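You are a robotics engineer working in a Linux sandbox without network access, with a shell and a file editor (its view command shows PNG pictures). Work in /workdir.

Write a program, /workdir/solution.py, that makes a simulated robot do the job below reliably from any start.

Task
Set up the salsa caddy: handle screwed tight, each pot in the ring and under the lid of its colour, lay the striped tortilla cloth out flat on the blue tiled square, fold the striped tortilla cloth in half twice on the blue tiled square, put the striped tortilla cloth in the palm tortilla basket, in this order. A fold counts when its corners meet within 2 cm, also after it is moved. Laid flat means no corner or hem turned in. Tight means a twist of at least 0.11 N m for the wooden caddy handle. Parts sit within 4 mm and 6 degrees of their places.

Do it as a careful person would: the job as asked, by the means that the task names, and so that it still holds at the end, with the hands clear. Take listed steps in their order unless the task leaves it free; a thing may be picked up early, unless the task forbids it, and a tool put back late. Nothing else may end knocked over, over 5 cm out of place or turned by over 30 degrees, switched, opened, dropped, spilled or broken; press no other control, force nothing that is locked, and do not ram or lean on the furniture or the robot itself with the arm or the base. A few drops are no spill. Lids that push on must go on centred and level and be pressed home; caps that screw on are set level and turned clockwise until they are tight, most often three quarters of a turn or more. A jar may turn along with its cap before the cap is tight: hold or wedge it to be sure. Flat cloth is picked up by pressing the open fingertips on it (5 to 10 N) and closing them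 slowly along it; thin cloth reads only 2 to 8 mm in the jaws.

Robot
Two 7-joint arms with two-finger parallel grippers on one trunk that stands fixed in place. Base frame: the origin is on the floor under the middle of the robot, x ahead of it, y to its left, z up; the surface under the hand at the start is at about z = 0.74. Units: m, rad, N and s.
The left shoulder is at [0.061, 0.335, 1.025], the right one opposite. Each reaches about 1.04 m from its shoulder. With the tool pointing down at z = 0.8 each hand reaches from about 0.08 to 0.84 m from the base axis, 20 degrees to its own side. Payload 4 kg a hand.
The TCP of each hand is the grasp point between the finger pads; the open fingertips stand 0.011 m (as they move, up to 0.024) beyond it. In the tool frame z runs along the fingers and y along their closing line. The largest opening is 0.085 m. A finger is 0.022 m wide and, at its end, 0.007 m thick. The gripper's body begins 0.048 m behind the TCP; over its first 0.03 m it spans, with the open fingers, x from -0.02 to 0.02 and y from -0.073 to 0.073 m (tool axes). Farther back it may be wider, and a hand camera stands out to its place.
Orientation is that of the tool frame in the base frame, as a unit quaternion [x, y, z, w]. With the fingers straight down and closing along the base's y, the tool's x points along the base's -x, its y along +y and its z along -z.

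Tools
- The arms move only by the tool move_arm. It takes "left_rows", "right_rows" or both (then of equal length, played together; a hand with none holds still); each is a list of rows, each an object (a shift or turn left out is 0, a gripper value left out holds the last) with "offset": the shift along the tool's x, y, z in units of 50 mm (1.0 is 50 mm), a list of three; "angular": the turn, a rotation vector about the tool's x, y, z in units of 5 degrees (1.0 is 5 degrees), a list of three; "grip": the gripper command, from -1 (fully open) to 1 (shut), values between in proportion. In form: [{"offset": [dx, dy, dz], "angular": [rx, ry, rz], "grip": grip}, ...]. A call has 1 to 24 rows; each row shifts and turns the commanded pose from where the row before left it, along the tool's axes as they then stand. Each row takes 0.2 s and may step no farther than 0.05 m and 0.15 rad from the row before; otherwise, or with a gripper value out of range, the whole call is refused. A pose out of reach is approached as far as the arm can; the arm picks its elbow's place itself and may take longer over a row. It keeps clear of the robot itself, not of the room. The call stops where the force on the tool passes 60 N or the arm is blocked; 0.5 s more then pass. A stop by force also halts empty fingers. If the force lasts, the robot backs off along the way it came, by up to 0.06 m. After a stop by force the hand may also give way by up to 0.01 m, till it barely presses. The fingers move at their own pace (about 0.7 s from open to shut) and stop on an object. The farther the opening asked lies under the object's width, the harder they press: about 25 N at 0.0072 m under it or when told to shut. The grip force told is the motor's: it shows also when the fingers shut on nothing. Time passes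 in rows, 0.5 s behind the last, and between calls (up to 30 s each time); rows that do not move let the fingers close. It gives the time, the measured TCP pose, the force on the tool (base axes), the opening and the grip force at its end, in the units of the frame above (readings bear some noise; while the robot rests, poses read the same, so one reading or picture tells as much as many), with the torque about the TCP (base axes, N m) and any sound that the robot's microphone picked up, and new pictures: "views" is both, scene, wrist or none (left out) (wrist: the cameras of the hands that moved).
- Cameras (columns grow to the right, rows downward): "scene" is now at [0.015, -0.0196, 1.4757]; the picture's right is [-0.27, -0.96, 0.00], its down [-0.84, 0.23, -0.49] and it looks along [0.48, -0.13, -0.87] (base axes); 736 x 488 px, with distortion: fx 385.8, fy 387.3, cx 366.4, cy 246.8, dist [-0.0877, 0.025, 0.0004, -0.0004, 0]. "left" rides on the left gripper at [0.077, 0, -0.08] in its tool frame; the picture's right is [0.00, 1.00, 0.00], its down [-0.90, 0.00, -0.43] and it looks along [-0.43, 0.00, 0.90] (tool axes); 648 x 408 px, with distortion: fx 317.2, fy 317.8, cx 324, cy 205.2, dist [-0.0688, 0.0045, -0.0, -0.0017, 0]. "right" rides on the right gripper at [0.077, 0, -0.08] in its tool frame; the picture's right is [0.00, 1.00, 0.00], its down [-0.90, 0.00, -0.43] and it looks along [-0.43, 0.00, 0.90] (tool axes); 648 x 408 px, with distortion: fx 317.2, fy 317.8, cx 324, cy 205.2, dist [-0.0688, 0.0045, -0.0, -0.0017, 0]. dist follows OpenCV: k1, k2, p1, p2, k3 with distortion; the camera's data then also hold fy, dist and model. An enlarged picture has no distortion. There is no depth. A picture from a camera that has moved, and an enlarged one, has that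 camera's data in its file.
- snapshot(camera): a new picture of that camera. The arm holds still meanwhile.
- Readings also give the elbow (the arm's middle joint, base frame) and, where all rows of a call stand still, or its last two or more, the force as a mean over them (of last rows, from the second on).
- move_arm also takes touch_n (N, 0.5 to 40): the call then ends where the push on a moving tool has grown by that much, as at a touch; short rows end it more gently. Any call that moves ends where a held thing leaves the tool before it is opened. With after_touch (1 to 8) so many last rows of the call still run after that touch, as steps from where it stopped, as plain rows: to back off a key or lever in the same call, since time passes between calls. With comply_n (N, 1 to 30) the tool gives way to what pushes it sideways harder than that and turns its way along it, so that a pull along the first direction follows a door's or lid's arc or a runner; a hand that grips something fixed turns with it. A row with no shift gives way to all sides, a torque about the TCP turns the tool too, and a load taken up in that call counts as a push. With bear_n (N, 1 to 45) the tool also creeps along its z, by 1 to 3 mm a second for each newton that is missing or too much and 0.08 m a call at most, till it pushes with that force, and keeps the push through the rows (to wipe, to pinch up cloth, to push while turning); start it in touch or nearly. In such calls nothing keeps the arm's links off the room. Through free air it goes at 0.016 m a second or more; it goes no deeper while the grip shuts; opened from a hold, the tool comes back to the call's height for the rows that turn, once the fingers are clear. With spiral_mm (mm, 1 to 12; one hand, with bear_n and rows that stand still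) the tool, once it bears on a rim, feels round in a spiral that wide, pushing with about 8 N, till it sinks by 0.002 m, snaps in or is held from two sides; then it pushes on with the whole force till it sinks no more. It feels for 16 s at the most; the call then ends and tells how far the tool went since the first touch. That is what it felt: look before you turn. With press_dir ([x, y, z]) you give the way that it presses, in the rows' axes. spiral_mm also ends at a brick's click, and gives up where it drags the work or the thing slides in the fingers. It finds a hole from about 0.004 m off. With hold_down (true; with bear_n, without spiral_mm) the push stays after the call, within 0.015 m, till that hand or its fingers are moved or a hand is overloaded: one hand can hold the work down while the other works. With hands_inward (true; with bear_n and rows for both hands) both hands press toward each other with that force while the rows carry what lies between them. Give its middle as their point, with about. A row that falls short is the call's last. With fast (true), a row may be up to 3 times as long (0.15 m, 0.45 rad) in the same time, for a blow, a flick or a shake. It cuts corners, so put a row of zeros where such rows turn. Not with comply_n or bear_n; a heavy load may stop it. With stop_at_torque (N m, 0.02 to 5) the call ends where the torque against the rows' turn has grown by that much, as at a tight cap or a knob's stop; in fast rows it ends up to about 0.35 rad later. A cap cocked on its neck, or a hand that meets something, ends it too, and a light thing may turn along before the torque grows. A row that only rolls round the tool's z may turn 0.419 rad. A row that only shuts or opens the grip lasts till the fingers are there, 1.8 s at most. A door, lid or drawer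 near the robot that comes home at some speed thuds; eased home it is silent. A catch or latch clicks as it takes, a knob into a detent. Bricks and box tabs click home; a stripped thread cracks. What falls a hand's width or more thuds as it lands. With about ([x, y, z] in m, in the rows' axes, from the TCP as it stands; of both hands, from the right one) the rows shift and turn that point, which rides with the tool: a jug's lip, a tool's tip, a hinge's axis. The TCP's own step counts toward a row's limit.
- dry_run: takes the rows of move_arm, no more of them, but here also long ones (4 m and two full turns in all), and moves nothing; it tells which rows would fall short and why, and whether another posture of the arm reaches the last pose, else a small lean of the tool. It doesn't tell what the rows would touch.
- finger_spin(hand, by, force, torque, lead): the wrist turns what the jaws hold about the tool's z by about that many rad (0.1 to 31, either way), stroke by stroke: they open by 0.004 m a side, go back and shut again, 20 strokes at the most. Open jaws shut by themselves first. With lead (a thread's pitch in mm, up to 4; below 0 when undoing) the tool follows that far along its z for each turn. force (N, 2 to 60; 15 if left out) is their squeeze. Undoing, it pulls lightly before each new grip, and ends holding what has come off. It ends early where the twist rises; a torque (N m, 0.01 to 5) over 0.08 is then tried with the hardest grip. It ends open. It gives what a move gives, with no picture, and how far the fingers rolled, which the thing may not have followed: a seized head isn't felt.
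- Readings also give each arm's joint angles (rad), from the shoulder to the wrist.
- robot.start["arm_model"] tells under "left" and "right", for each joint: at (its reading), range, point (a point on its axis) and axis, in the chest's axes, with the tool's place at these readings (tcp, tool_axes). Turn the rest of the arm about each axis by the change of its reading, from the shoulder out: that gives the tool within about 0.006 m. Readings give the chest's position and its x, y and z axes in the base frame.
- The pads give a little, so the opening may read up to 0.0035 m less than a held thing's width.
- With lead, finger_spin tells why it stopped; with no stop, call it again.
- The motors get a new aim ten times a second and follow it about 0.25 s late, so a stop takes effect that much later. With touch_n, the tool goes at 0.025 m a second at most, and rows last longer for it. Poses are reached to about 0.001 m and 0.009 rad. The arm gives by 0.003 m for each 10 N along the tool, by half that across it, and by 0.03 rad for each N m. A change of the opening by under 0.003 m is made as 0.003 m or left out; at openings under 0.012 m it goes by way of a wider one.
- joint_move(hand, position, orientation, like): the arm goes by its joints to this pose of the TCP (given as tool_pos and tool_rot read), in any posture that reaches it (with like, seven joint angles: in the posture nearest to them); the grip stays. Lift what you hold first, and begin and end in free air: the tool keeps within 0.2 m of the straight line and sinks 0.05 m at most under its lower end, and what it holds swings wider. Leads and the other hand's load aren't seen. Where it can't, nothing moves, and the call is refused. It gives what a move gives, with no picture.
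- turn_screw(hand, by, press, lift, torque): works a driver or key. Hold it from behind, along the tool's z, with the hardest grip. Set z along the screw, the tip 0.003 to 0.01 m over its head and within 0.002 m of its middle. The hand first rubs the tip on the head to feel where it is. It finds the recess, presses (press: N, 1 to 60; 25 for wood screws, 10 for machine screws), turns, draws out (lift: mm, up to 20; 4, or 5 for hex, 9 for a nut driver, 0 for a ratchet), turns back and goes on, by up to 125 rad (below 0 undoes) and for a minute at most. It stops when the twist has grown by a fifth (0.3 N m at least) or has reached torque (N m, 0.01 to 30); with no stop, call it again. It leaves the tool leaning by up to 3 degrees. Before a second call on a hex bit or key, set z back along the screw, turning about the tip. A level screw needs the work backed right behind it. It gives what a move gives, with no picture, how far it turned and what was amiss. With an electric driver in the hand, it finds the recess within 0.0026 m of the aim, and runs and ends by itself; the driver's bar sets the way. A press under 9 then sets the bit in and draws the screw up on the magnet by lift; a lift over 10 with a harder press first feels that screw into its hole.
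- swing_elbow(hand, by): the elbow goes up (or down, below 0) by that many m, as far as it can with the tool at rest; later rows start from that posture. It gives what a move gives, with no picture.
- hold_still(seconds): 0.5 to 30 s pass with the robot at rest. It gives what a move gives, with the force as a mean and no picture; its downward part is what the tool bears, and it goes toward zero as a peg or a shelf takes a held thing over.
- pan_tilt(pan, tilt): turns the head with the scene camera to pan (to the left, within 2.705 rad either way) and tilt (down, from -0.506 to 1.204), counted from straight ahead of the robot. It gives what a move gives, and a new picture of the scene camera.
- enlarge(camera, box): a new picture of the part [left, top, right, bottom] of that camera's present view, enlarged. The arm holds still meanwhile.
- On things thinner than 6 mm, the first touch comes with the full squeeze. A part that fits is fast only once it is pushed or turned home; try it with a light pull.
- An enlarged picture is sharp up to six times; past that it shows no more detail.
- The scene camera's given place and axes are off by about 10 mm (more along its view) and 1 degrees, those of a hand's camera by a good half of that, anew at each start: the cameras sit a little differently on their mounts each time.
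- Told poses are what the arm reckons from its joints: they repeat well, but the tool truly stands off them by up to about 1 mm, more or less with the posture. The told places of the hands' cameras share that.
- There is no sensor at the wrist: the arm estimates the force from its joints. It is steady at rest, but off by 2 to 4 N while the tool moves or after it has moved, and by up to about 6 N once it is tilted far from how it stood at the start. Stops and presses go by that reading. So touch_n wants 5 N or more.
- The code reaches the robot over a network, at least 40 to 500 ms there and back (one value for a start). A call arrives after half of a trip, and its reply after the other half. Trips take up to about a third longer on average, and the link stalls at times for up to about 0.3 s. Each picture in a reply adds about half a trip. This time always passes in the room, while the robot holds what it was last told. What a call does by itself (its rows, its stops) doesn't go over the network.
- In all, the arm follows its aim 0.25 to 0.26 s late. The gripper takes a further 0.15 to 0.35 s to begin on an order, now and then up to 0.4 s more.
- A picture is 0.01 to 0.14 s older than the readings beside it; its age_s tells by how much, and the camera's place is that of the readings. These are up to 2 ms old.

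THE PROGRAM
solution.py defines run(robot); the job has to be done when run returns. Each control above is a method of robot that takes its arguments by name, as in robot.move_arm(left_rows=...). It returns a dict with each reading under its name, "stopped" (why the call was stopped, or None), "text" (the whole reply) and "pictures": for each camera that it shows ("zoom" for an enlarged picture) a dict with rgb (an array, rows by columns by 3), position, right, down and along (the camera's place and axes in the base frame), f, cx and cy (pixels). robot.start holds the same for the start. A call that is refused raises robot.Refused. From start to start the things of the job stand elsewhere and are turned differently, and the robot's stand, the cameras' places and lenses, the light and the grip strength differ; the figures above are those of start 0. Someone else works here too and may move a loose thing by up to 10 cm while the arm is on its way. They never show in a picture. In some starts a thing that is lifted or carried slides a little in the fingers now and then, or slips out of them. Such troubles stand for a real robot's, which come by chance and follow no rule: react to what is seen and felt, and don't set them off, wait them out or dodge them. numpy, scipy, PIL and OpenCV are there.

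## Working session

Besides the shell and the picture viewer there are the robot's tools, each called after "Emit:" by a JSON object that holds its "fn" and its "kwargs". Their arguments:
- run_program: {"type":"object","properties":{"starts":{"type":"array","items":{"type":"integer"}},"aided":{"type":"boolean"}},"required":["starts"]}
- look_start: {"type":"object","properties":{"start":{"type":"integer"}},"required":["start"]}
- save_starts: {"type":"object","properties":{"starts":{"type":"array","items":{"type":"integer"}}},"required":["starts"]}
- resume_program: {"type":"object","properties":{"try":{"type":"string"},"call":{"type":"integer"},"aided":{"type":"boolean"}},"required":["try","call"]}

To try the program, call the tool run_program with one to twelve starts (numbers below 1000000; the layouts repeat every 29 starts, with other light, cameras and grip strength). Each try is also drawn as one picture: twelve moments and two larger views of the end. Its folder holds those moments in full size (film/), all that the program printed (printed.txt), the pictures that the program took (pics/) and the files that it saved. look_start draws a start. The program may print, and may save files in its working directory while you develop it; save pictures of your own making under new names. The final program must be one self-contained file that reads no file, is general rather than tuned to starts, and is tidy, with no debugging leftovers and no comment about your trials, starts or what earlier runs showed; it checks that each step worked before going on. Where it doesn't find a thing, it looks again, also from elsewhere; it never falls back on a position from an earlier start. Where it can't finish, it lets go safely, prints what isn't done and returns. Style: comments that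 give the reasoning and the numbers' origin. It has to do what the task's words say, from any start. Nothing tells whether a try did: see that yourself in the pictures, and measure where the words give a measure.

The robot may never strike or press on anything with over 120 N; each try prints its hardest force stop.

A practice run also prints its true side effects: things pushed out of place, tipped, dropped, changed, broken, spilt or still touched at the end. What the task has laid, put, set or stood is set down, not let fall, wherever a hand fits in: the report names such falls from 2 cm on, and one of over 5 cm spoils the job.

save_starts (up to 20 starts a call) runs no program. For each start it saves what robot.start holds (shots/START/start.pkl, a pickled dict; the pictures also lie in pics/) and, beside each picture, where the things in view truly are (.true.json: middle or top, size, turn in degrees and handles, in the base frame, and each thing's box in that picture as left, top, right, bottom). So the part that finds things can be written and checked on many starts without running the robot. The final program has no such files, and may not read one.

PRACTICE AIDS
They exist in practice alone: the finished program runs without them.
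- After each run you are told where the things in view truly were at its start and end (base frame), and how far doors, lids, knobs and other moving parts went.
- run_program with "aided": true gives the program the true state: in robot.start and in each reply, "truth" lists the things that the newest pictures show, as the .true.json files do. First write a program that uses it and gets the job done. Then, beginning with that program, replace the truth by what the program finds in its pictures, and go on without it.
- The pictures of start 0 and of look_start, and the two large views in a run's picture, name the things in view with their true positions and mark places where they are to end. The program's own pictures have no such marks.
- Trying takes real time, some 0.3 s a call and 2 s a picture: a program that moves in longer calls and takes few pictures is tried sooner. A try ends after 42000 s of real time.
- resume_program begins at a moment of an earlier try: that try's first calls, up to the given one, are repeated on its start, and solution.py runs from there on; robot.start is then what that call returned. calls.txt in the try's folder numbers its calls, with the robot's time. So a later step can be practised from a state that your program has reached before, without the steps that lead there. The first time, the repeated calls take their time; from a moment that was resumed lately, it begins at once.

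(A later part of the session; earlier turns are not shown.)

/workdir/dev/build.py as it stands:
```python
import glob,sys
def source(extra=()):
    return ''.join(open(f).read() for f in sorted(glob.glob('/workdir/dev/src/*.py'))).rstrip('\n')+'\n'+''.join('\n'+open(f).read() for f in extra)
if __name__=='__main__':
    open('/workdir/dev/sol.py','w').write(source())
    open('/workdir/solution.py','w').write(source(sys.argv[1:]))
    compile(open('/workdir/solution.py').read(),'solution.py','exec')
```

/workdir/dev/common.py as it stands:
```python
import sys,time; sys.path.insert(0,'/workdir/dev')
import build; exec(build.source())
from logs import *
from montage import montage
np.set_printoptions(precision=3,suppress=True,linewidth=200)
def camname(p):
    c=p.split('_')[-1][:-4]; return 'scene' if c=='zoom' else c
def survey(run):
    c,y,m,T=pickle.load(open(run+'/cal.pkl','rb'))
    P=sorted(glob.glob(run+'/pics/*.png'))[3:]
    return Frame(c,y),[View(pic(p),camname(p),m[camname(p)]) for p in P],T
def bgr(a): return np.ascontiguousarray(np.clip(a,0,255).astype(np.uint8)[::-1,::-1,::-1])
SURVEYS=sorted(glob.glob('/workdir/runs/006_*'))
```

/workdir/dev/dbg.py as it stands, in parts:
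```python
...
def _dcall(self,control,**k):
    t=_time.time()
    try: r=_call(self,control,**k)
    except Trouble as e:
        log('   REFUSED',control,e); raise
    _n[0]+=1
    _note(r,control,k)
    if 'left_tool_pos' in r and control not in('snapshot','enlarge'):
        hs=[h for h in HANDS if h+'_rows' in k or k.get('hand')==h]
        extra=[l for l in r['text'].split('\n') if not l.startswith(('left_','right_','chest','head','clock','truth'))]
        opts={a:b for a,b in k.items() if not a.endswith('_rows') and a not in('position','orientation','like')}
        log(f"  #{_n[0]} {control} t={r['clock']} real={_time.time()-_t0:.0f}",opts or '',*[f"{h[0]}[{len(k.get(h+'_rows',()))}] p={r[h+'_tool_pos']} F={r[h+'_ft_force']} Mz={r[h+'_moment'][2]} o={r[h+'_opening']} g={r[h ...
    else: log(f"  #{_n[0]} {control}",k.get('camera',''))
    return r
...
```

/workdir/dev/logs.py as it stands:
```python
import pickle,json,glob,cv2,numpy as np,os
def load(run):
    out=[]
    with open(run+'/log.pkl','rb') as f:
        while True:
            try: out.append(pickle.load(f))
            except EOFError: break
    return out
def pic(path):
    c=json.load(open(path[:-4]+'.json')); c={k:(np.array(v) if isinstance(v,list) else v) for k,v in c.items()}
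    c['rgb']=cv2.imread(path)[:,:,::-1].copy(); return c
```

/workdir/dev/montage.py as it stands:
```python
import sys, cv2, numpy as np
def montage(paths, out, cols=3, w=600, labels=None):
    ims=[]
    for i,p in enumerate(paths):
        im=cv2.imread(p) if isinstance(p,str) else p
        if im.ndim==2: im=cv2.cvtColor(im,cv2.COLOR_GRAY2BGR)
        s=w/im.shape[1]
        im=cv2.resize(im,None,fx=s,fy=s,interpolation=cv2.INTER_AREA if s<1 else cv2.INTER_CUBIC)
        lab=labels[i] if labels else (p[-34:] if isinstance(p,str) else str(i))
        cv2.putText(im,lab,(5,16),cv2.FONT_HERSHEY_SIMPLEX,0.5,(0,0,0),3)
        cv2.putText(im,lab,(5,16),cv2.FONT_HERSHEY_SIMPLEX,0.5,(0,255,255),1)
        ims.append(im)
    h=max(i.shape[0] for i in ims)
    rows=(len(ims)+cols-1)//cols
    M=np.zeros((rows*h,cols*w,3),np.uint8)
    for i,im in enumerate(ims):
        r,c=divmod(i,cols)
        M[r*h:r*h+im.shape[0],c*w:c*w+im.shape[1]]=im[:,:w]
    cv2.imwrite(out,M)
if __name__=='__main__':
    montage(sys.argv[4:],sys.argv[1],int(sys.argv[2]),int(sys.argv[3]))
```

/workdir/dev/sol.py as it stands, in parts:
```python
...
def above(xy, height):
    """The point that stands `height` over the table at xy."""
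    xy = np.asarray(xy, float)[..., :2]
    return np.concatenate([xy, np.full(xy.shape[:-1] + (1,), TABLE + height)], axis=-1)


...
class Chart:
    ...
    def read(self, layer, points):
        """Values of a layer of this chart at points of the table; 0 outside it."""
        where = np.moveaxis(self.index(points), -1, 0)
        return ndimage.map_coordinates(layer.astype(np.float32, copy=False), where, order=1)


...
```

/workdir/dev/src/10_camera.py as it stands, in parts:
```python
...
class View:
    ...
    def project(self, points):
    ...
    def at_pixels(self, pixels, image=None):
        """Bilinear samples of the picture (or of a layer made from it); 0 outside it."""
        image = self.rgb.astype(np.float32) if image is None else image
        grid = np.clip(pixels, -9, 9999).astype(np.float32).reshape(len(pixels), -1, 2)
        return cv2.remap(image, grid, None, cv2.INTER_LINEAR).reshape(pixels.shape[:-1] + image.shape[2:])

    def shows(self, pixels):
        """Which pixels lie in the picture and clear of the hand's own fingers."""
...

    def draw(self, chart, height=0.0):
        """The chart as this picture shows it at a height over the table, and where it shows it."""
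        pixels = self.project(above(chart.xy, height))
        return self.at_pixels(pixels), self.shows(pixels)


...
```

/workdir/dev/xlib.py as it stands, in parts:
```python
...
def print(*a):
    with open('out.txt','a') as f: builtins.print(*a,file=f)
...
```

Emit:
{"fn": "run_program", "kwargs": {"starts": [0,3,11,14], "aided": true}}

```text
start 0: the program ran to its end; ended at 82 s after 38 calls; force stops 0; side effects: none; picture: runs/007_start0/film.png
truly, at the start (base frame, m): stone caddy base middle [0.563, -0.408, 0.756], turned 4.0 degrees; red salsa pot middle [0.414, -0.244, 0.761], turned 5.0 degrees; red pot lid middle [0.285, -0.439, 0.763], turned -90.0 degrees; green salsa pot middle [0.365, -0.439, 0.769], turned -90.0 degrees; green pot lid middle [0.275, -0.551, 0.763], turned -85.0 degrees; white cream pot middle [0.365, -0.517, 0.769], turned -90.0 degrees; white pot lid middle [0.285, -0.361, 0.763], turned -90.0 degrees; wooden caddy handle middle [0.355, -0.595, 0.81], turned -90.0 degrees; striped tortilla cloth middle [0.601, 0.256, 0.756], its own corners [[0.724, 0.293, 0.741], [0.649, 0.309, 0.747], [0.539, 0.191, 0.741], [0.668, 0.25, 0.782]], 25% lying open; blue tiled square top [0.415, -0.12, 0.74], turned 90.0 degrees; tortilla basket top [0.35, 0.185, 0.745], turned -90.0 degrees; palm tortilla basket middle [0.35, 0.185, 0.76], turned -90.0 degrees; purple prep board middle [0.325, -0.475, 0.744], turned -90.0 degrees; caddy leaflet middle [0.804, -0.155, 0.873], turned -94.0 degrees
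truly, at the end (base frame, m): stone caddy base middle [0.564, -0.409, 0.756], turned 4.0 degrees; red salsa pot middle [0.414, -0.244, 0.761], turned 5.0 degrees; red pot lid middle [0.285, -0.439, 0.763], turned -90.0 degrees; green salsa pot middle [0.365, -0.439, 0.769], turned -90.0 degrees; green pot lid middle [0.275, -0.551, 0.763], turned -85.0 degrees; white cream pot middle [0.365, -0.517, 0.769], turned -90.0 degrees; white pot lid middle [0.285, -0.361, 0.763], turned -90.0 degrees; wooden caddy handle middle [0.564, -0.409, 0.825], turned 145.0 degrees; striped tortilla cloth middle [0.601, 0.256, 0.756], its own corners [[0.724, 0.293, 0.741], [0.649, 0.309, 0.747], [0.539, 0.191, 0.741], [0.668, 0.25, 0.782]], 25% lying open; blue tiled square top [0.415, -0.12, 0.74], turned 90.0 degrees; tortilla basket top [0.35, 0.185, 0.745], turned -90.0 degrees; purple prep board middle [0.325, -0.475, 0.744], turned -90.0 degrees; caddy leaflet middle [0.804, -0.155, 0.873], turned -94.0 degrees; palm tortilla basket middle [0.35, 0.185, 0.76], turned -90.0 degrees

start 3: the program ran to its end; ended at 200 s after 36 calls; force stops 0; side effects: none; picture: runs/007_start3/film.png
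truly, at the start (base frame, m): stone caddy base middle [0.649, -0.348, 0.756], turned 90.0 degrees; red salsa pot middle [0.471, -0.078, 0.761], turned 161.0 degrees; red pot lid middle [0.385, -0.339, 0.763], turned -90.0 degrees; green salsa pot middle [0.465, -0.339, 0.769], turned -90.0 degrees; green pot lid middle [0.359, -0.446, 0.763], turned 170.0 degrees; white cream pot middle [0.465, -0.417, 0.769], turned -90.0 degrees; white pot lid middle [0.385, -0.261, 0.763], turned -90.0 degrees; wooden caddy handle middle [0.455, -0.495, 0.81], turned -90.0 degrees; striped tortilla cloth middle [0.701, 0.341, 0.756], its own corners [[0.821, 0.386, 0.741], [0.744, 0.399, 0.747], [0.66, 0.312, 0.741], [0.761, 0.293, 0.741]], 24% lying open; blue tiled square top [0.515, -0.02, 0.74], turned 90.0 degrees; tortilla basket top [0.445, 0.29, 0.745], turned -88.0 degrees; purple prep board middle [0.425, -0.375, 0.744], turned -90.0 degrees; palm tortilla basket middle [0.445, 0.29, 0.76], turned -88.0 degrees
truly, at the end (base frame, m): stone caddy base middle [0.65, -0.348, 0.756], turned 90.0 degrees; red salsa pot middle [0.471, -0.078, 0.761], turned 161.0 degrees; red pot lid middle [0.385, -0.339, 0.763], turned -90.0 degrees; green salsa pot middle [0.465, -0.339, 0.769], turned -90.0 degrees; green pot lid middle [0.359, -0.446, 0.763], turned 170.0 degrees; white cream pot middle [0.465, -0.417, 0.769], turned -90.0 degrees; white pot lid middle [0.385, -0.261, 0.763], turned -90.0 degrees; wooden caddy handle middle [0.65, -0.348, 0.82], turned 132.0 degrees; striped tortilla cloth middle [0.701, 0.341, 0.756], its own corners [[0.821, 0.386, 0.741], [0.744, 0.399, 0.747], [0.66, 0.312, 0.741], [0.761, 0.293, 0.741]], 24% lying open; blue tiled square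 top [0.515, -0.02, 0.74], turned 90.0 degrees; tortilla basket top [0.445, 0.29, 0.745], turned -88.0 degrees; purple prep board middle [0.425, -0.375, 0.744], turned -90.0 degrees; palm tortilla basket middle [0.445, 0.29, 0.76], turned -88.0 degrees; caddy leaflet middle [0.905, -0.088, 0.873], turned -77.0 degrees

start 11: the program ran to its end; ended at 192 s after 36 calls; force stops 0; side effects: none; picture: runs/007_start11/film.png
truly, at the start (base frame, m): stone caddy base middle [0.69, -0.319, 0.756], turned -80.0 degrees; red salsa pot middle [0.468, -0.051, 0.761], turned -46.0 degrees; red pot lid middle [0.52, -0.365, 0.763], turned -87.0 degrees; green salsa pot middle [0.515, -0.289, 0.769], turned -90.0 degrees; green pot lid middle [0.435, -0.367, 0.763], turned -90.0 degrees; white cream pot middle [0.442, -0.469, 0.769], turned -15.0 degrees; white pot lid middle [0.43, -0.187, 0.763], turned -113.0 degrees; wooden caddy handle middle [0.505, -0.445, 0.81], turned -90.0 degrees; striped tortilla cloth middle [0.776, 0.362, 0.756], its own corners [[0.889, 0.332, 0.741], [0.831, 0.4, 0.746], [0.713, 0.331, 0.741], [0.824, 0.344, 0.762]], 19% lying open; blue tiled square top [0.565, 0.03, 0.74], turned 90.0 degrees; tortilla basket top [0.5, 0.354, 0.745], turned -93.0 degrees; palm tortilla basket middle [0.5, 0.354, 0.76], turned -93.0 degrees; purple prep board middle [0.475, -0.325, 0.744], turned -90.0 degrees
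truly, at the end (base frame, m): stone caddy base middle [0.688, -0.318, 0.756], turned -80.0 degrees; red salsa pot middle [0.468, -0.051, 0.761], turned -46.0 degrees; red pot lid middle [0.52, -0.365, 0.763], turned -87.0 degrees; green salsa pot middle [0.515, -0.289, 0.769], turned -90.0 degrees; green pot lid middle [0.435, -0.367, 0.763], turned -90.0 degrees; white cream pot middle [0.442, -0.469, 0.769], turned -15.0 degrees; white pot lid middle [0.43, -0.187, 0.763], turned -113.0 degrees; wooden caddy handle middle [0.688, -0.318, 0.82], turned -88.0 degrees; striped tortilla cloth middle [0.776, 0.362, 0.756], its own corners [[0.889, 0.332, 0.741], [0.831, 0.4, 0.746], [0.713, 0.331, 0.741], [0.824, 0.344, 0.762]], 19% lying open; blue tiled square top [0.565, 0.03, 0.74], turned 90.0 degrees; tortilla basket top [0.5, 0.354, 0.745], turned -93.0 degrees; purple prep board middle [0.475, -0.325, 0.744], turned -90.0 degrees; palm tortilla basket middle [0.5, 0.354, 0.76], turned -93.0 degrees

start 14: the program ran to its end; ended at 199 s after 36 calls; force stops 0; side effects: none; picture: runs/007_start14/film.png
truly, at the start (base frame, m): stone caddy base middle [0.559, -0.22, 0.756], turned -84.0 degrees; red salsa pot middle [0.363, -0.186, 0.769], turned 141.0 degrees; red pot lid middle [0.283, -0.288, 0.763], turned -88.0 degrees; green salsa pot middle [0.275, -0.47, 0.769], turned 65.0 degrees; green pot lid middle [0.285, -0.366, 0.763], turned -88.0 degrees; white cream pot middle [0.365, -0.363, 0.769], turned -88.0 degrees; white pot lid middle [0.28, -0.21, 0.763], turned -88.0 degrees; wooden caddy handle middle [0.357, -0.442, 0.81], turned -88.0 degrees; striped tortilla cloth middle [0.605, 0.383, 0.756], its own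 corners [[0.729, 0.35, 0.766], [0.675, 0.429, 0.743], [0.564, 0.349, 0.747], [0.629, 0.351, 0.747]], 24% lying open; blue tiled square top [0.415, 0.03, 0.74], turned 90.0 degrees; tortilla basket top [0.34, 0.361, 0.745], turned -88.0 degrees; purple prep board middle [0.324, -0.322, 0.744], turned -88.0 degrees; caddy leaflet middle [0.821, -0.075, 0.873], turned -90.0 degrees; palm tortilla basket middle [0.34, 0.361, 0.76], turned -88.0 degrees
truly, at the end (base frame, m): stone caddy base middle [0.557, -0.221, 0.756], turned -84.0 degrees; red salsa pot middle [0.363, -0.186, 0.769], turned 141.0 degrees; red pot lid middle [0.283, -0.288, 0.763], turned -88.0 degrees; green salsa pot middle [0.275, -0.47, 0.769], turned 65.0 degrees; green pot lid middle [0.285, -0.366, 0.763], turned -88.0 degrees; white cream pot middle [0.365, -0.363, 0.769], turned -88.0 degrees; white pot lid middle [0.28, -0.21, 0.763], turned -88.0 degrees; wooden caddy handle middle [0.557, -0.221, 0.82], turned -88.0 degrees; striped tortilla cloth middle [0.605, 0.383, 0.756], its own corners [[0.729, 0.35, 0.766], [0.675, 0.429, 0.743], [0.564, 0.349, 0.747], [0.629, 0.351, 0.747]], 24% lying open; blue tiled square top [0.415, 0.03, 0.74], turned 90.0 degrees; tortilla basket top [0.34, 0.361, 0.745], turned -88.0 degrees; palm tortilla basket middle [0.34, 0.361, 0.76], turned -88.0 degrees; caddy leaflet middle [0.821, -0.075, 0.873], turned -90.0 degrees; purple prep board middle [0.324, -0.322, 0.744], turned -88.0 degrees
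```

```bash
cd /workdir && cut -c1-520 runs/007_start3/out.txt; echo; tail -22 runs/007_start0/out.txt | cut -c1-560; ls runs/007_start3/pics | grep png | tr '\n' ' '; python3 dev/montage.py view/m1.png 3 648 runs/007_start3/pics/*zoom.png
```

```text
True
  #1 joint_move t=8.0 real=6 {'hand': 'left'} l[0] p=[0.4199, 0.3999, 1.0698] F=[0.7, -1.1, -0.5] Mz=-0.03 o=0.0852 g=0.0 q7=0.119 e=[0.1141, 0.3697, 1.44]  
[-0.55, 0.166, -0.422, 1.616, 0.07, 1.377, 0.119]
  #2 joint_move t=16.0 real=12 {'hand': 'right'} r[0] p=[0.4204, -0.3996, 1.0699] F=[0.0, 2.2, 0.1] Mz=-0.01 o=0.0852 g=0.1 q7=0.108 e=[0.114, -0.3722, 1.4401]  
[-0.572, 0.169, -0.454, 1.614, 0.079, 1.379, 0.108]
  #3 pan_tilt t=17.3 real=14 {'pan': -0.40371945387959823, 'tilt': 0.9229657204806431}  
  #4 move_arm t=18.7 real=15  r[4] p=[0.4, -0.5201, 0.9729] F=[0.0, 0.5, 0.5] Mz=0.03 o=0.0852 g=0.0 q7=0.693 e=[0.0949, -0.3841, 1.441]  ["right joints allow a turn about the tool's z of: [3.84, -3.84]"]
  #5 snapshot right
  #6 move_arm t=23.1 real=19  r[15] p=[0.4749, 0.121, 0.9] F=[0.4, 0.9, 0.4] Mz=0.14 o=0.0852 g=0.1 q7=0.419 e=[0.3531, -0.162, 1.2751]  ["right joints allow a turn about the tool's z of: [4.014, -2.793]"]
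  #7 snapshot right
  #8 enlarge right
  #9 move_arm t=25.9 real=23  r[9] p=[0.3586, -0.2461, 0.9019] F=[-0.6, 1.0, 0.7] Mz=-0.13 o=0.0852 g=0.1 q7=0.845 e=[0.185, -0.406, 1.419]  ["right joints allow a turn about the tool's z of: [4.363, -3.316]"]
  #10 snapshot right
  #11 enlarge right
  #12 move_arm t=28.1 real=26  r[3] p=[0.4545, -0.2944, 0.8996] F=[-0.7, 0.3, 0.9] Mz=0.09 o=0.0852 g=0.0 q7=0.986 e=[0.243, -0.441, 1.387]  ["right joints allow a turn about the tool's z of: [5.76, -2.793]"]
  #13 snapshot right
  #14 enlarge right
  #15 move_arm t=30.9 real=29  r[6] p=[0.6484, -0.1486, 0.8993] F=[1.4, 1.1, -1.2] Mz=0.21 o=0.0852 g=0.0 q7=0.948 e=[0.4021, -0.3338, 1.2699]  ["right joints allow a turn about the tool's z of: [4.538, -2.269]"]
  #16 snapshot right
  #17 enlarge right
  #18 move_arm t=36.2 real=34  r[21] p=[0.4557, -0.495, 0.8561] F=[1.0, -0.1, 0.7] Mz=0.1 o=0.0552 g=0.0 q7=0.131 e=[0.2291, -0.4719, 1.3829]  ["right joints allow a turn about the tool's z of: [4.538, -3.665]"]
  #19 move_arm t=38.8 real=38  r[1] p=[0.456, -0.494, 0.8561] F=[0.5, 0.1, 0.9] Mz=0.04 o=0.0281 g=21.6 q7=0.127 e=[0.2291, -0.4708, 1.383]  ["right joints allow a turn about the tool's z of: [4.538, -3.665]"]
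  #20 snapshot right
  #21 move_arm t=42.3 real=43  r[14] p=[0.6485, -0.347, 0.8866] F=[-1.1, 0.4, 1.7] Mz=0.07 o=0.0281 g=22.1 q7=-0.169 e=[0.361, -0.404, 1.309]  ["right joints allow a turn about the tool's z of: [3.491, -3.665]"]
  #22 snapshot right
  #23 enlarge scene
{'name': 'wooden caddy handle', 'centre': [0.648, -0.347, 0.84], 'size': [0.028, 0.028, 0.124], 'yaw': -90.0, 'tilt': 0, 'foot_top_z': [0.778, 0.903]}
  #24 move_arm t=44.0 real=46 {'touch_n': 5} r[10] p=[0.6481, -0.3477, 0.8803] F=[-0.5, 1.5, 1.6] Mz=0.02 o=0.0281 g=21.7 q7=-0.169 e=[0.3629, -0.4052, 1.307] stopped in row 4 (right hand): the force on the tool changed by as much as was asked; the commanded pose now lies on the row's line, as far along as the tool got ["right joints allow a turn about the tool's z of: [3.491, -3.665]", "stopped in row 4 (right hand): the force on the tool changed by as much as was asked; the commanded pose now lies on the row's li
  #25 snapshot right
{'name': 'wooden caddy handle', 'centre': [0.647, -0.348, 0.834], 'size': [0.028, 0.028, 0.124], 'yaw': -90.0, 'tilt': 1, 'foot_top_z': [0.772, 0.896]}
  #26 move_arm t=61.3 real=70 {'bear_n': 8, 'spiral_mm': 4} r[4] p=[0.6489, -0.3471, 0.877] F=[-0.4, -2.2, 5.7] Mz=0.16 o=0.0276 g=21.8 q7=-0.182 e=[0.364, -0.399, 1.3072]  ["right joints allow a turn about the tool's z of: [3.665, -3.665]", 'the right tool went since the first touch: [0.0004, 0.0004, -0.0035]']
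  #27 snapshot right
{'name': 'wooden caddy handle', 'centre': [0.649, -0.348, 0.834], 'size': [0.028, 0.028, 0.124], 'yaw': -83.0, 'tilt': 2, 'foot_top_z': [0.772, 0.897]} {'name': 'stone caddy base', 'centre': [0.649, -0.348, 0.756], 'size': [0.196, 0.196, 0.032], 'yaw': 90.0, 'tilt': 0, 'foot_top_z': [0.74, 0.772]}
  #28 finger_spin t=110.6 real=125 {'hand': 'right', 'by': 12, 'force': 20, 'torque': 0.2, 'lead': 1.0} r[0] p=[0.6503, -0.3478, 0.865] F=[1.4, 1.1, -0.9] Mz=0.05 o=0.0413 g=0.0 q7=-2.255 e=[0.3721, -0.2658, 1.3001]  ['fingers rolled: 12.008', 'strokes: 5']
  #29 snapshot right
{'name': 'wooden caddy handle', 'centre': [0.65, -0.348, 0.823], 'size': [0.028, 0.028, 0.124], 'yaw': -49.0, 'tilt': 0, 'foot_top_z': [0.761, 0.885]} {'name': 'stone caddy base', 'centre': [0.65, -0.348, 0.756], 'size': [0.196, 0.196, 0.032], 'yaw': 90.0, 'tilt': 0, 'foot_top_z': [0.74, 0.772]}
  #30 finger_spin t=169.5 real=194 {'hand': 'right', 'by': 12, 'force': 20, 'torque': 0.2, 'lead': 1.0} r[0] p=[0.6497, -0.3477, 0.862] F=[-0.6, 2.2, 0.6] Mz=0.01 o=0.0413 g=0.0 q7=-1.737 e=[0.371, -0.278, 1.304]  ['fingers rolled: 12.008', 'strokes: 5']
  #31 snapshot right
{'name': 'wooden caddy handle', 'centre': [0.65, -0.348, 0.821], 'size': [0.028, 0.028, 0.124], 'yaw': -17.0, 'tilt': 0, 'foot_top_z': [0.759, 0.883]} {'name': 'stone caddy base', 'centre': [0.65, -0.348, 0.756], 'size': [0.196, 0.196, 0.032], 'yaw': 90.0, 'tilt': 0, 'foot_top_z': [0.74, 0.772]}
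  #32 finger_spin t=197.5 real=233 {'hand': 'right', 'by': 12, 'force': 20, 'torque': 0.2, 'lead': 1.0} r[0] p=[0.6496, -0.3479, 0.8613] F=[1.9, 0.4, 0.2] Mz=0.14 o=0.0413 g=0.1 q7=-1.405 e=[0.3711, -0.2898, 1.3059] the twist at the wrist rose to the torque asked for ['fingers rolled: 3.735', 'strokes: 3', 'stopped: the twist at the wrist rose to the torque asked for']
  #33 snapshot right
{'name': 'wooden caddy handle', 'centre': [0.65, -0.348, 0.82], 'size': [0.028, 0.028, 0.124], 'yaw': 132.0, 'tilt': 0, 'foot_top_z': [0.758, 0.882]} {'name': 'stone caddy base', 'centre': [0.65, -0.348, 0.756], 'size': [0.196, 0.196, 0.032], 'yaw': 90.0, 'tilt': 0, 'foot_top_z': [0.74, 0.772]}
  #34 move_arm t=199.0 real=236  r[1] p=[0.6497, -0.3479, 0.8613] F=[1.7, 0.3, -0.2] Mz=0.14 o=0.0604 g=0.0 q7=-1.405 e=[0.3711, -0.2898, 1.3059]  ["right joints allow a turn about the tool's z of: [1.92, -5.236]"]
  #35 move_arm t=200.1 real=237  r[3] p=[0.6489, -0.3478, 0.9906] F=[0.6, 0.8, -2.3] Mz=0.13 o=0.0604 g=0.1 q7=-1.449 e=[0.3388, -0.296, 1.3381]  ["right joints allow a turn about the tool's z of: [1.745, -5.061]"]
  #36 enlarge scene

  #22 snapshot right
  #23 enlarge scene
{'name': 'wooden caddy handle', 'centre': [0.565, -0.408, 0.841], 'size': [0.028, 0.028, 0.124], 'yaw': -90.0, 'tilt': 0, 'foot_top_z': [0.779, 0.903]}
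  #24 move_arm t=51.4 real=52 {'touch_n': 5} r[11] p=[0.563, -0.4078, 0.8816] F=[0.9, -0.2, 0.1] Mz=-0.04 o=0.0279 g=24.5 q7=-0.056 e=[0.296, -0.4279, 1.3589] stopped in row 4 (right hand): the force on the tool changed by as much as was asked; the commanded pose now lies on the row's line, as far along as the tool got ["right joints allow a turn about the tool's z of: [4.014, -3.665]", "stopped in row 4 (right hand): the force on the tool changed by as much as was asked; the commanded pose now lies on the row's line, as far along as the tool got"]
  #25 snapshot right
{'name': 'wooden caddy handle', 'centre': [0.565, -0.408, 0.834], 'size': [0.028, 0.028, 0.124], 'yaw': -90.0, 'tilt': 0, 'foot_top_z': [0.772, 0.896]}
  #26 move_arm t=62.8 real=69 {'bear_n': 8, 'spiral_mm': 4} r[4] p=[0.5626, -0.4085, 0.8709] F=[0.9, -1.0, 1.3] Mz=0.12 o=0.0279 g=24.7 q7=-0.038 e=[0.298, -0.431, 1.3571] stopped in row 4 (right hand): it sank and bears again, or is held from two sides; the commanded pose is now the measured one ["right joints allow a turn about the tool's z of: [4.014, -3.665]", 'the right tool went since the first touch: [-0.0014, -0.001, -0.0108]', 'stopped in row 4 (right hand): it sank and bears again, or is held from two sides; the commanded pose is now the measur
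  #27 snapshot right
{'name': 'wooden caddy handle', 'centre': [0.564, -0.409, 0.825], 'size': [0.028, 0.028, 0.124], 'yaw': -93.0, 'tilt': 0, 'foot_top_z': [0.763, 0.887]} {'name': 'stone caddy base', 'centre': [0.564, -0.409, 0.756], 'size': [0.196, 0.196, 0.032], 'yaw': 4.0, 'tilt': 0, 'foot_top_z': [0.74, 0.772]}
  #28 move_arm t=67.0 real=76 {'bear_n': 6, 'stop_at_torque': 0.2} r[10] p=[0.5638, -0.4081, 0.8703] F=[0.9, 0.5, 6.4] Mz=0.15 o=0.0279 g=24.6 q7=-1.698 e=[0.3109, -0.3419, 1.3618]  ["right joints allow a turn about the tool's z of: [2.094, -5.76]"]
  #29 snapshot right
{'name': 'wooden caddy handle', 'centre': [0.564, -0.409, 0.825], 'size': [0.028, 0.028, 0.124], 'yaw': 152.0, 'tilt': 0, 'foot_top_z': [0.763, 0.887]} {'name': 'stone caddy base', 'centre': [0.564, -0.409, 0.756], 'size': [0.196, 0.196, 0.032], 'yaw': 4.0, 'tilt': 0, 'foot_top_z': [0.74, 0.772]}
  #30 move_arm t=69.5 real=79  r[1] p=[0.5638, -0.408, 0.8703] F=[0.8, -0.7, -0.4] Mz=0.12 o=0.0517 g=0.2 q7=-1.7 e=[0.3109, -0.3419, 1.3618]  ["right joints allow a turn about the tool's z of: [2.094, -5.76]"]
  #31 move_arm t=73.6 real=82  r[10] p=[0.5626, -0.4089, 0.867] F=[1.3, -0.4, -0.7] Mz=-0.03 o=0.0517 g=0.0 q7=1.422 e=[0.306, -0.5839, 1.2529]  ["right joints allow a turn about the tool's z of: [6.109, -1.745]"]
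  #32 move_arm t=75.2 real=83  r[1] p=[0.5633, -0.4083, 0.8668] F=[1.9, -0.5, -0.3] Mz=-0.14 o=0.0279 g=24.6 q7=1.422 e=[0.306, -0.5839, 1.2529]  ["right joints allow a turn about the tool's z of: [6.109, -1.745]"]
  #33 move_arm t=76.5 real=85 {'bear_n': 6, 'stop_at_torque': 0.2} r[20] p=[0.5634, -0.4083, 0.8667] F=[3.4, 1.1, -0.8] Mz=0.01 o=0.0279 g=25.3 q7=1.318 e=[0.306, -0.5778, 1.2599] stopped in row 2 (right hand): the torque grew by the amount asked; the commanded pose is now the measured one ["right joints allow a turn about the tool's z of: [5.934, -1.92]", 'stopped in row 2 (right hand): the torque grew by the amount asked; the commanded pose is now the measured one']
  #34 snapshot right
{'name': 'wooden caddy handle', 'centre': [0.564, -0.409, 0.825], 'size': [0.028, 0.028, 0.124], 'yaw': 145.0, 'tilt': 0, 'foot_top_z': [0.763, 0.887]} {'name': 'stone caddy base', 'centre': [0.564, -0.409, 0.756], 'size': [0.196, 0.196, 0.032], 'yaw': 4.0, 'tilt': 0, 'foot_top_z': [0.74, 0.772]}
  #35 move_arm t=78.6 real=88  r[1] p=[0.5634, -0.4083, 0.8667] F=[1.8, -0.1, -1.1] Mz=0.0 o=0.0517 g=0.1 q7=1.318 e=[0.306, -0.5778, 1.2599]  ["right joints allow a turn about the tool's z of: [5.934, -1.92]"]
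  #36 move_arm t=80.1 real=89  r[1] p=[0.5634, -0.4083, 0.8667] F=[1.9, 0.0, -1.0] Mz=0.01 o=0.0609 g=0.1 q7=1.318 e=[0.306, -0.5778, 1.2599]  ["right joints allow a turn about the tool's z of: [5.934, -1.92]"]
  #37 move_arm t=81.6 real=90  r[3] p=[0.5632, -0.4082, 0.9908] F=[0.5, 0.2, -1.2] Mz=0.08 o=0.0609 g=0.0 q7=1.429 e=[0.2791, -0.555, 1.3061]  ["right joints allow a turn about the tool's z of: [5.061, -1.92]"]
  #38 enlarge scene
000_left.png 000_right.png 000_scene.png 005_scene.png 007_right.png 010_right.png 011_zoom.png 013_right.png 014_zoom.png 016_right.png 018_zoom.png 020_right.png 021_zoom.png 025_right.png 028_right.png 029_zoom.png 031_right.png 034_right.png 037_right.png 040_right.png 043_right.png 046_zoom.png 
```

View /workdir/view/m1.png

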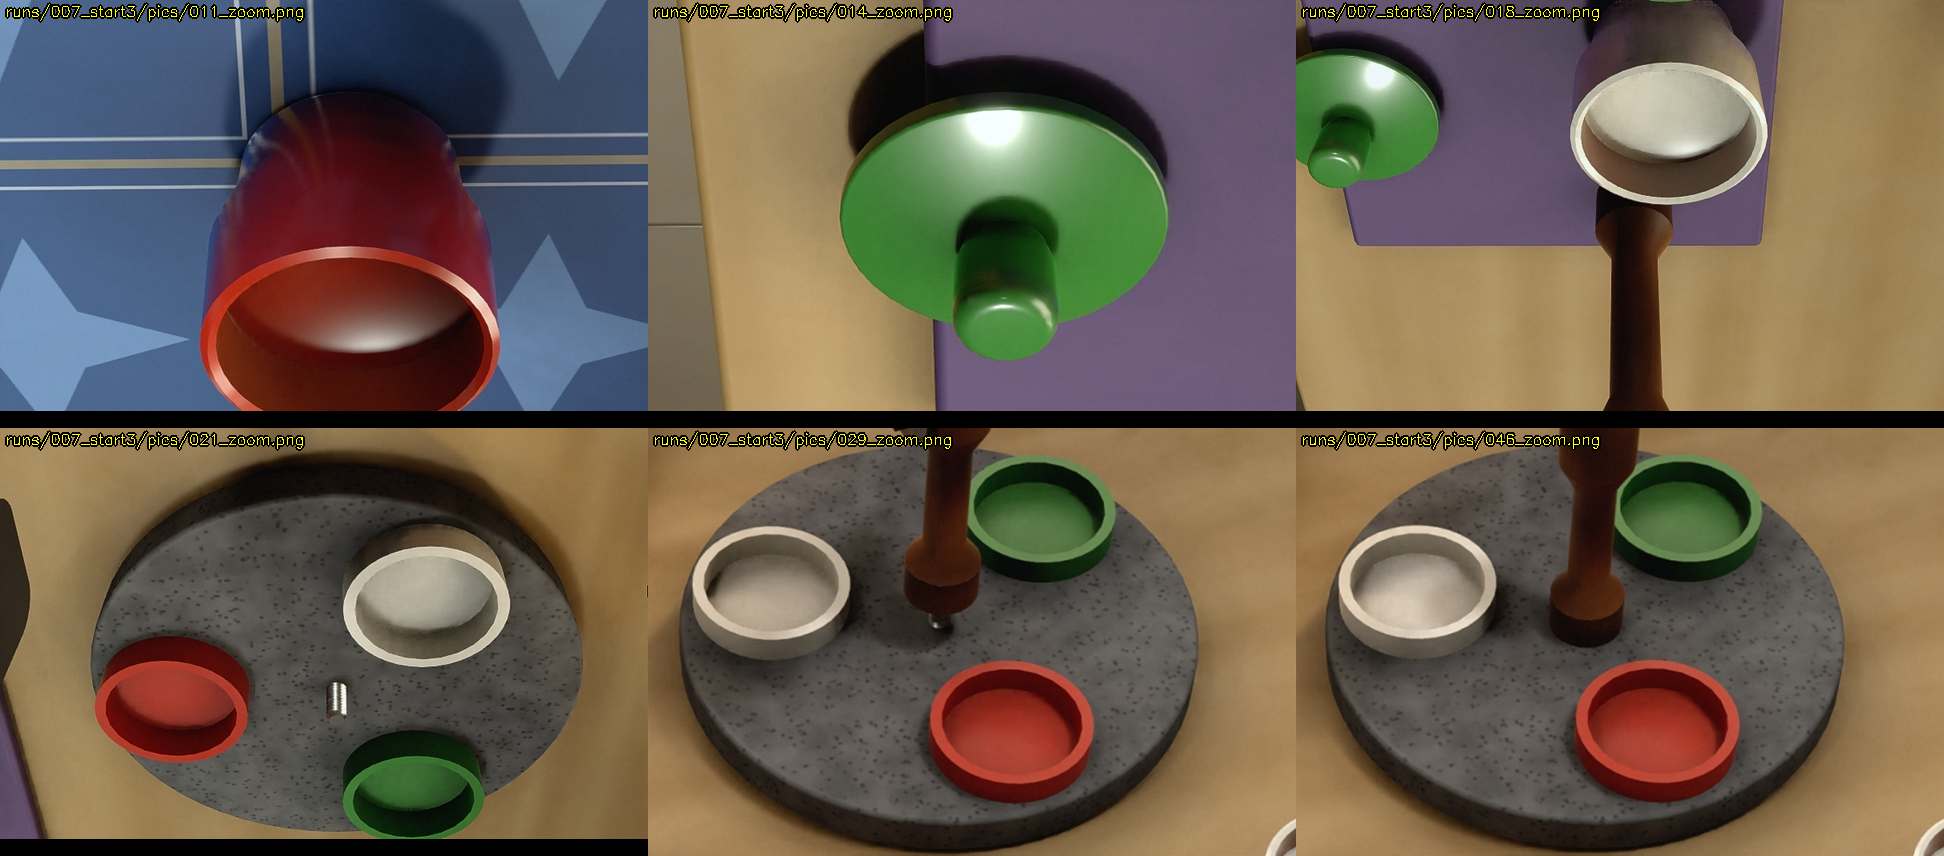

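```bash
cd /workdir && for s in 11 14; do tail -20 runs/007_start$s/out.txt | grep -v snapshot | sed -e 's/"right joints allow[^"]*"//' -e "s/'size': \[[^]]*\], //g" -e 's/e=\[[^]]*\]//' | cut -c1-330; echo; done; sed -i "s/'clock','truth'))\]/'clock','truth','stopped','left joints allow','right joints allow'))]/" dev/dbg.py; cat runs/007_start3/printed.txt
```

```text
  #23 enlarge scene
{'name': 'wooden caddy handle', 'centre': [0.689, -0.319, 0.841], 'yaw': -90.0, 'tilt': 1, 'foot_top_z': [0.779, 0.903]}
  #24 move_arm t=47.7 real=50 {'touch_n': 5} r[10] p=[0.6904, -0.3179, 0.8715] F=[1.2, 1.9, 0.8] Mz=-0.18 o=0.0279 g=33.9 q7=-0.204  stopped in row 7 (right hand): the force on the tool changed by as much as was asked; the commanded pose now lies on the row's line, as far along as the tool got [, "stopped in row 7 (right hand): 
{'name': 'wooden caddy handle', 'centre': [0.69, -0.319, 0.825], 'yaw': -90.0, 'tilt': 0, 'foot_top_z': [0.763, 0.887]}
  #26 move_arm t=65.3 real=74 {'bear_n': 8, 'spiral_mm': 4} r[4] p=[0.6882, -0.3172, 0.8711] F=[0.9, -6.6, 8.4] Mz=-0.18 o=0.0279 g=34.3 q7=-0.237   [, 'the right tool went since the first touch: [-0.0024, 0.0006, -0.0004]']
{'name': 'wooden caddy handle', 'centre': [0.688, -0.318, 0.825], 'yaw': -93.0, 'tilt': 0, 'foot_top_z': [0.763, 0.887]} {'name': 'stone caddy base', 'centre': [0.688, -0.318, 0.756], 'yaw': -80.0, 'tilt': 0, 'foot_top_z': [0.74, 0.772]}
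  #28 finger_spin t=114.8 real=125 {'hand': 'right', 'by': 12, 'force': 20, 'torque': 0.2, 'lead': 1.0} r[0] p=[0.6872, -0.3174, 0.8692] F=[1.1, -0.6, -1.0] Mz=-0.2 o=0.0415 g=0.1 q7=-2.379   ['fingers rolled: 12.008', 'strokes: 5']
{'name': 'wooden caddy handle', 'centre': [0.688, -0.318, 0.823], 'yaw': -60.0, 'tilt': 0, 'foot_top_z': [0.761, 0.885]} {'name': 'stone caddy base', 'centre': [0.688, -0.318, 0.756], 'yaw': -80.0, 'tilt': 0, 'foot_top_z': [0.74, 0.772]}
  #30 finger_spin t=173.9 real=191 {'hand': 'right', 'by': 12, 'force': 20, 'torque': 0.2, 'lead': 1.0} r[0] p=[0.6877, -0.3165, 0.8686] F=[0.5, 0.5, -0.1] Mz=-0.01 o=0.0415 g=0.0 q7=-1.848   ['fingers rolled: 12.008', 'strokes: 5']
{'name': 'wooden caddy handle', 'centre': [0.688, -0.318, 0.82], 'yaw': -33.0, 'tilt': 0, 'foot_top_z': [0.758, 0.882]} {'name': 'stone caddy base', 'centre': [0.688, -0.318, 0.756], 'yaw': -80.0, 'tilt': 0, 'foot_top_z': [0.74, 0.772]}
  #32 finger_spin t=188.5 real=211 {'hand': 'right', 'by': 12, 'force': 20, 'torque': 0.2, 'lead': 1.0} r[0] p=[0.6874, -0.3163, 0.8688] F=[0.6, 0.8, 1.7] Mz=-0.27 o=0.0415 g=0.1 q7=-1.784  the twist at the wrist rose to the torque asked for ['fingers rolled: 0.733', 'strokes: 2', 'stopped: the twist at the wrist rose to the tor
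{'name': 'wooden caddy handle', 'centre': [0.688, -0.318, 0.82], 'yaw': -88.0, 'tilt': 0, 'foot_top_z': [0.758, 0.882]} {'name': 'stone caddy base', 'centre': [0.688, -0.318, 0.756], 'yaw': -80.0, 'tilt': 0, 'foot_top_z': [0.74, 0.772]}
  #34 move_arm t=190.3 real=213  r[1] p=[0.6874, -0.3163, 0.8687] F=[0.5, 0.7, 1.5] Mz=-0.27 o=0.0605 g=0.0 q7=-1.784   []
  #35 move_arm t=191.6 real=215  r[3] p=[0.687, -0.3164, 0.9904] F=[1.1, 0.1, -0.8] Mz=-0.2 o=0.0605 g=0.1 q7=-1.833   []
  #36 enlarge scene

  #23 enlarge scene
{'name': 'wooden caddy handle', 'centre': [0.557, -0.221, 0.842], 'yaw': -89.0, 'tilt': 1, 'foot_top_z': [0.78, 0.904]}
  #24 move_arm t=46.7 real=49 {'touch_n': 5} r[10] p=[0.5608, -0.2201, 0.8706] F=[0.6, -0.7, 1.5] Mz=0.11 o=0.0281 g=34.8 q7=-0.435  stopped in row 7 (right hand): the force on the tool changed by as much as was asked; the commanded pose now lies on the row's line, as far along as the tool got [, "stopped in row 7 (right hand): 
{'name': 'wooden caddy handle', 'centre': [0.559, -0.22, 0.825], 'yaw': -89.0, 'tilt': 0, 'foot_top_z': [0.763, 0.887]}
  #26 move_arm t=64.3 real=73 {'bear_n': 8, 'spiral_mm': 4} r[4] p=[0.5592, -0.2213, 0.8698] F=[2.9, 1.0, 5.6] Mz=0.09 o=0.0281 g=34.7 q7=-0.428   [, 'the right tool went since the first touch: [-0.0015, -0.0012, -0.0007]']
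{'name': 'wooden caddy handle', 'centre': [0.557, -0.221, 0.825], 'yaw': -89.0, 'tilt': 0, 'foot_top_z': [0.763, 0.887]} {'name': 'stone caddy base', 'centre': [0.557, -0.221, 0.756], 'yaw': -84.0, 'tilt': 0, 'foot_top_z': [0.74, 0.772]}
  #28 finger_spin t=113.2 real=123 {'hand': 'right', 'by': 12, 'force': 20, 'torque': 0.2, 'lead': 1.0} r[0] p=[0.5572, -0.221, 0.8683] F=[0.8, -0.2, -0.1] Mz=0.16 o=0.0413 g=0.1 q7=-2.423   ['fingers rolled: 12.008', 'strokes: 5']
{'name': 'wooden caddy handle', 'centre': [0.557, -0.221, 0.823], 'yaw': -56.0, 'tilt': 0, 'foot_top_z': [0.761, 0.885]} {'name': 'stone caddy base', 'centre': [0.557, -0.221, 0.756], 'yaw': -84.0, 'tilt': 0, 'foot_top_z': [0.74, 0.772]}
  #30 finger_spin t=171.6 real=187 {'hand': 'right', 'by': 12, 'force': 20, 'torque': 0.2, 'lead': 1.0} r[0] p=[0.557, -0.2215, 0.8666] F=[-0.2, 0.4, 0.8] Mz=0.02 o=0.0413 g=0.0 q7=-1.911   ['fingers rolled: 12.008', 'strokes: 5']
{'name': 'wooden caddy handle', 'centre': [0.557, -0.221, 0.82], 'yaw': -22.0, 'tilt': 0, 'foot_top_z': [0.758, 0.882]} {'name': 'stone caddy base', 'centre': [0.557, -0.221, 0.756], 'yaw': -84.0, 'tilt': 0, 'foot_top_z': [0.74, 0.772]}
  #32 finger_spin t=195.7 real=217 {'hand': 'right', 'by': 12, 'force': 20, 'torque': 0.2, 'lead': 1.0} r[0] p=[0.5575, -0.2216, 0.8673] F=[1.2, -0.2, -1.1] Mz=0.02 o=0.0413 g=0.0 q7=-0.37  the twist at the wrist rose to the torque asked for ['fingers rolled: 1.065', 'strokes: 3', 'stopped: the twist at the wrist rose to the tor
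{'name': 'wooden caddy handle', 'centre': [0.557, -0.221, 0.82], 'yaw': -88.0, 'tilt': 0, 'foot_top_z': [0.758, 0.882]} {'name': 'stone caddy base', 'centre': [0.557, -0.221, 0.756], 'yaw': -84.0, 'tilt': 0, 'foot_top_z': [0.74, 0.772]}
  #34 move_arm t=197.5 real=220  r[1] p=[0.5575, -0.2216, 0.8673] F=[1.1, -0.2, -0.8] Mz=0.02 o=0.0604 g=0.0 q7=-0.37   []
  #35 move_arm t=198.9 real=221  r[3] p=[0.5574, -0.2223, 0.9905] F=[0.7, 1.2, -0.2] Mz=0.17 o=0.0604 g=0.0 q7=-0.379   []
  #36 enlarge scene
```

```bash
cd /workdir/dev && python3 - <<'E'
import re
s=open('src/10_camera.py').read()
s=s.replace('''    def draw(self, chart, height=0.0):
        """The chart as this picture shows it at a height over the table, and where it shows it."""
        pixels = self.project(above(chart.xy, height))
        return self.at_pixels(pixels), self.shows(pixels)
''','''    def draw(self, chart, height=0.0, image=None):
        """The chart as this picture shows it at a height over the table, and where it shows it."""
        pixels = self.project(above(chart.xy, height))
        return self.at_pixels(pixels, image), self.shows(pixels)
''')
open('src/10_camera.py','w').write(s)
E
cat > t_lay.py <<'E'
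from common import *
ims=[];lab=[]
for run in SURVEYS:
    sq,V,T=survey(run)
    out=[]
    for i in (2,14,17):
        v=V[i]; rgb=v.rgb.reshape(-1,3).astype(np.float32)
        R,G,B=rgb.T
        wood=(R>G*1.08)&(R<G*1.55)&(G>B*1.15)&(G>60)
        out.append(np.median(rgb[wood],0))
    def col(v,name,dz=0):
        p=np.array(T[name]['centre'])+[0,0,dz]; return v.at_pixels(v.project(p[None]))[0]
    print(run[-7:],*out,'lid',col(V[14],'white pot lid',.015).round(),'hand',col(V[16],'wooden caddy handle',.05).round(),col(V[15],'wooden caddy handle').round(),col(V[2],'wooden caddy handle').round())
E
python3 t_lay.py
```

```text
start11 [155. 129.  95.] [194. 165. 130.] [228. 189. 140.] lid [201. 198. 193.] hand [217. 175. 151.] [54. 20. 16.] [25.  7.  7.]
start15 [196. 158. 109.] [159. 129.  95.] [182. 144.  98.] lid [232. 217. 196.] hand [131.  93.  68.] [42. 24. 17.] [34. 17. 11.]
start16 [225. 190. 145.] [223. 185. 143.] [231. 194. 149.] lid [255. 255. 255.] hand [196. 145. 121.] [91. 60. 47.] [42. 23. 24.]
start18 [228. 187. 135.] [247. 192. 145.] [255. 210. 148.] lid [254. 254. 235.] hand [248. 187. 154.] [59. 24. 23.] [52. 22. 19.]
_start2 [166. 137.  95.] [177. 148. 109.] [179. 150. 111.] lid [181. 175. 164.] hand [160. 131. 115.] [47. 29. 23.] [187. 159. 117.]
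start24 [175. 136.  93.] [170. 126.  84.] [168. 124.  83.] lid [224. 197. 178.] hand [120.  80.  61.] [50. 26. 18.] [32. 13.  9.]
start25 [193. 157. 114.] [214. 180. 133.] [220. 184. 134.] lid [255. 254. 240.] hand [164. 128. 108.] [73. 42. 29.] [36. 17. 12.]
start27 [228. 191. 138.] [168. 135.  98.] [224. 183. 129.] lid [234. 227. 210.] hand [197. 153. 124.] [49. 21. 15.] [40. 16. 15.]
start28 [187. 145.  99.] [153. 120.  87.] [201. 158. 107.] lid [209. 191. 171.] hand [169. 123.  96.] [53. 22. 16.] [24. 13. 12.]
_start5 [198. 157. 112.] [199. 159. 115.] [252. 199. 137.] lid [214. 196. 176.] hand [116.  79.  58.] [41. 17. 22.] [36. 14. 15.]
_start7 [191. 149. 107.] [173. 137.  96.] [210. 165. 115.] lid [232. 215. 195.] hand [145.  94.  62.] [66. 26. 14.] [30. 11.  8.]
_start8 [186. 147. 100.] [188. 152. 109.] [185. 149. 105.] lid [235. 228. 210.] hand [164. 131. 111.] [75. 43. 29.] [23. 10.  9.]
```

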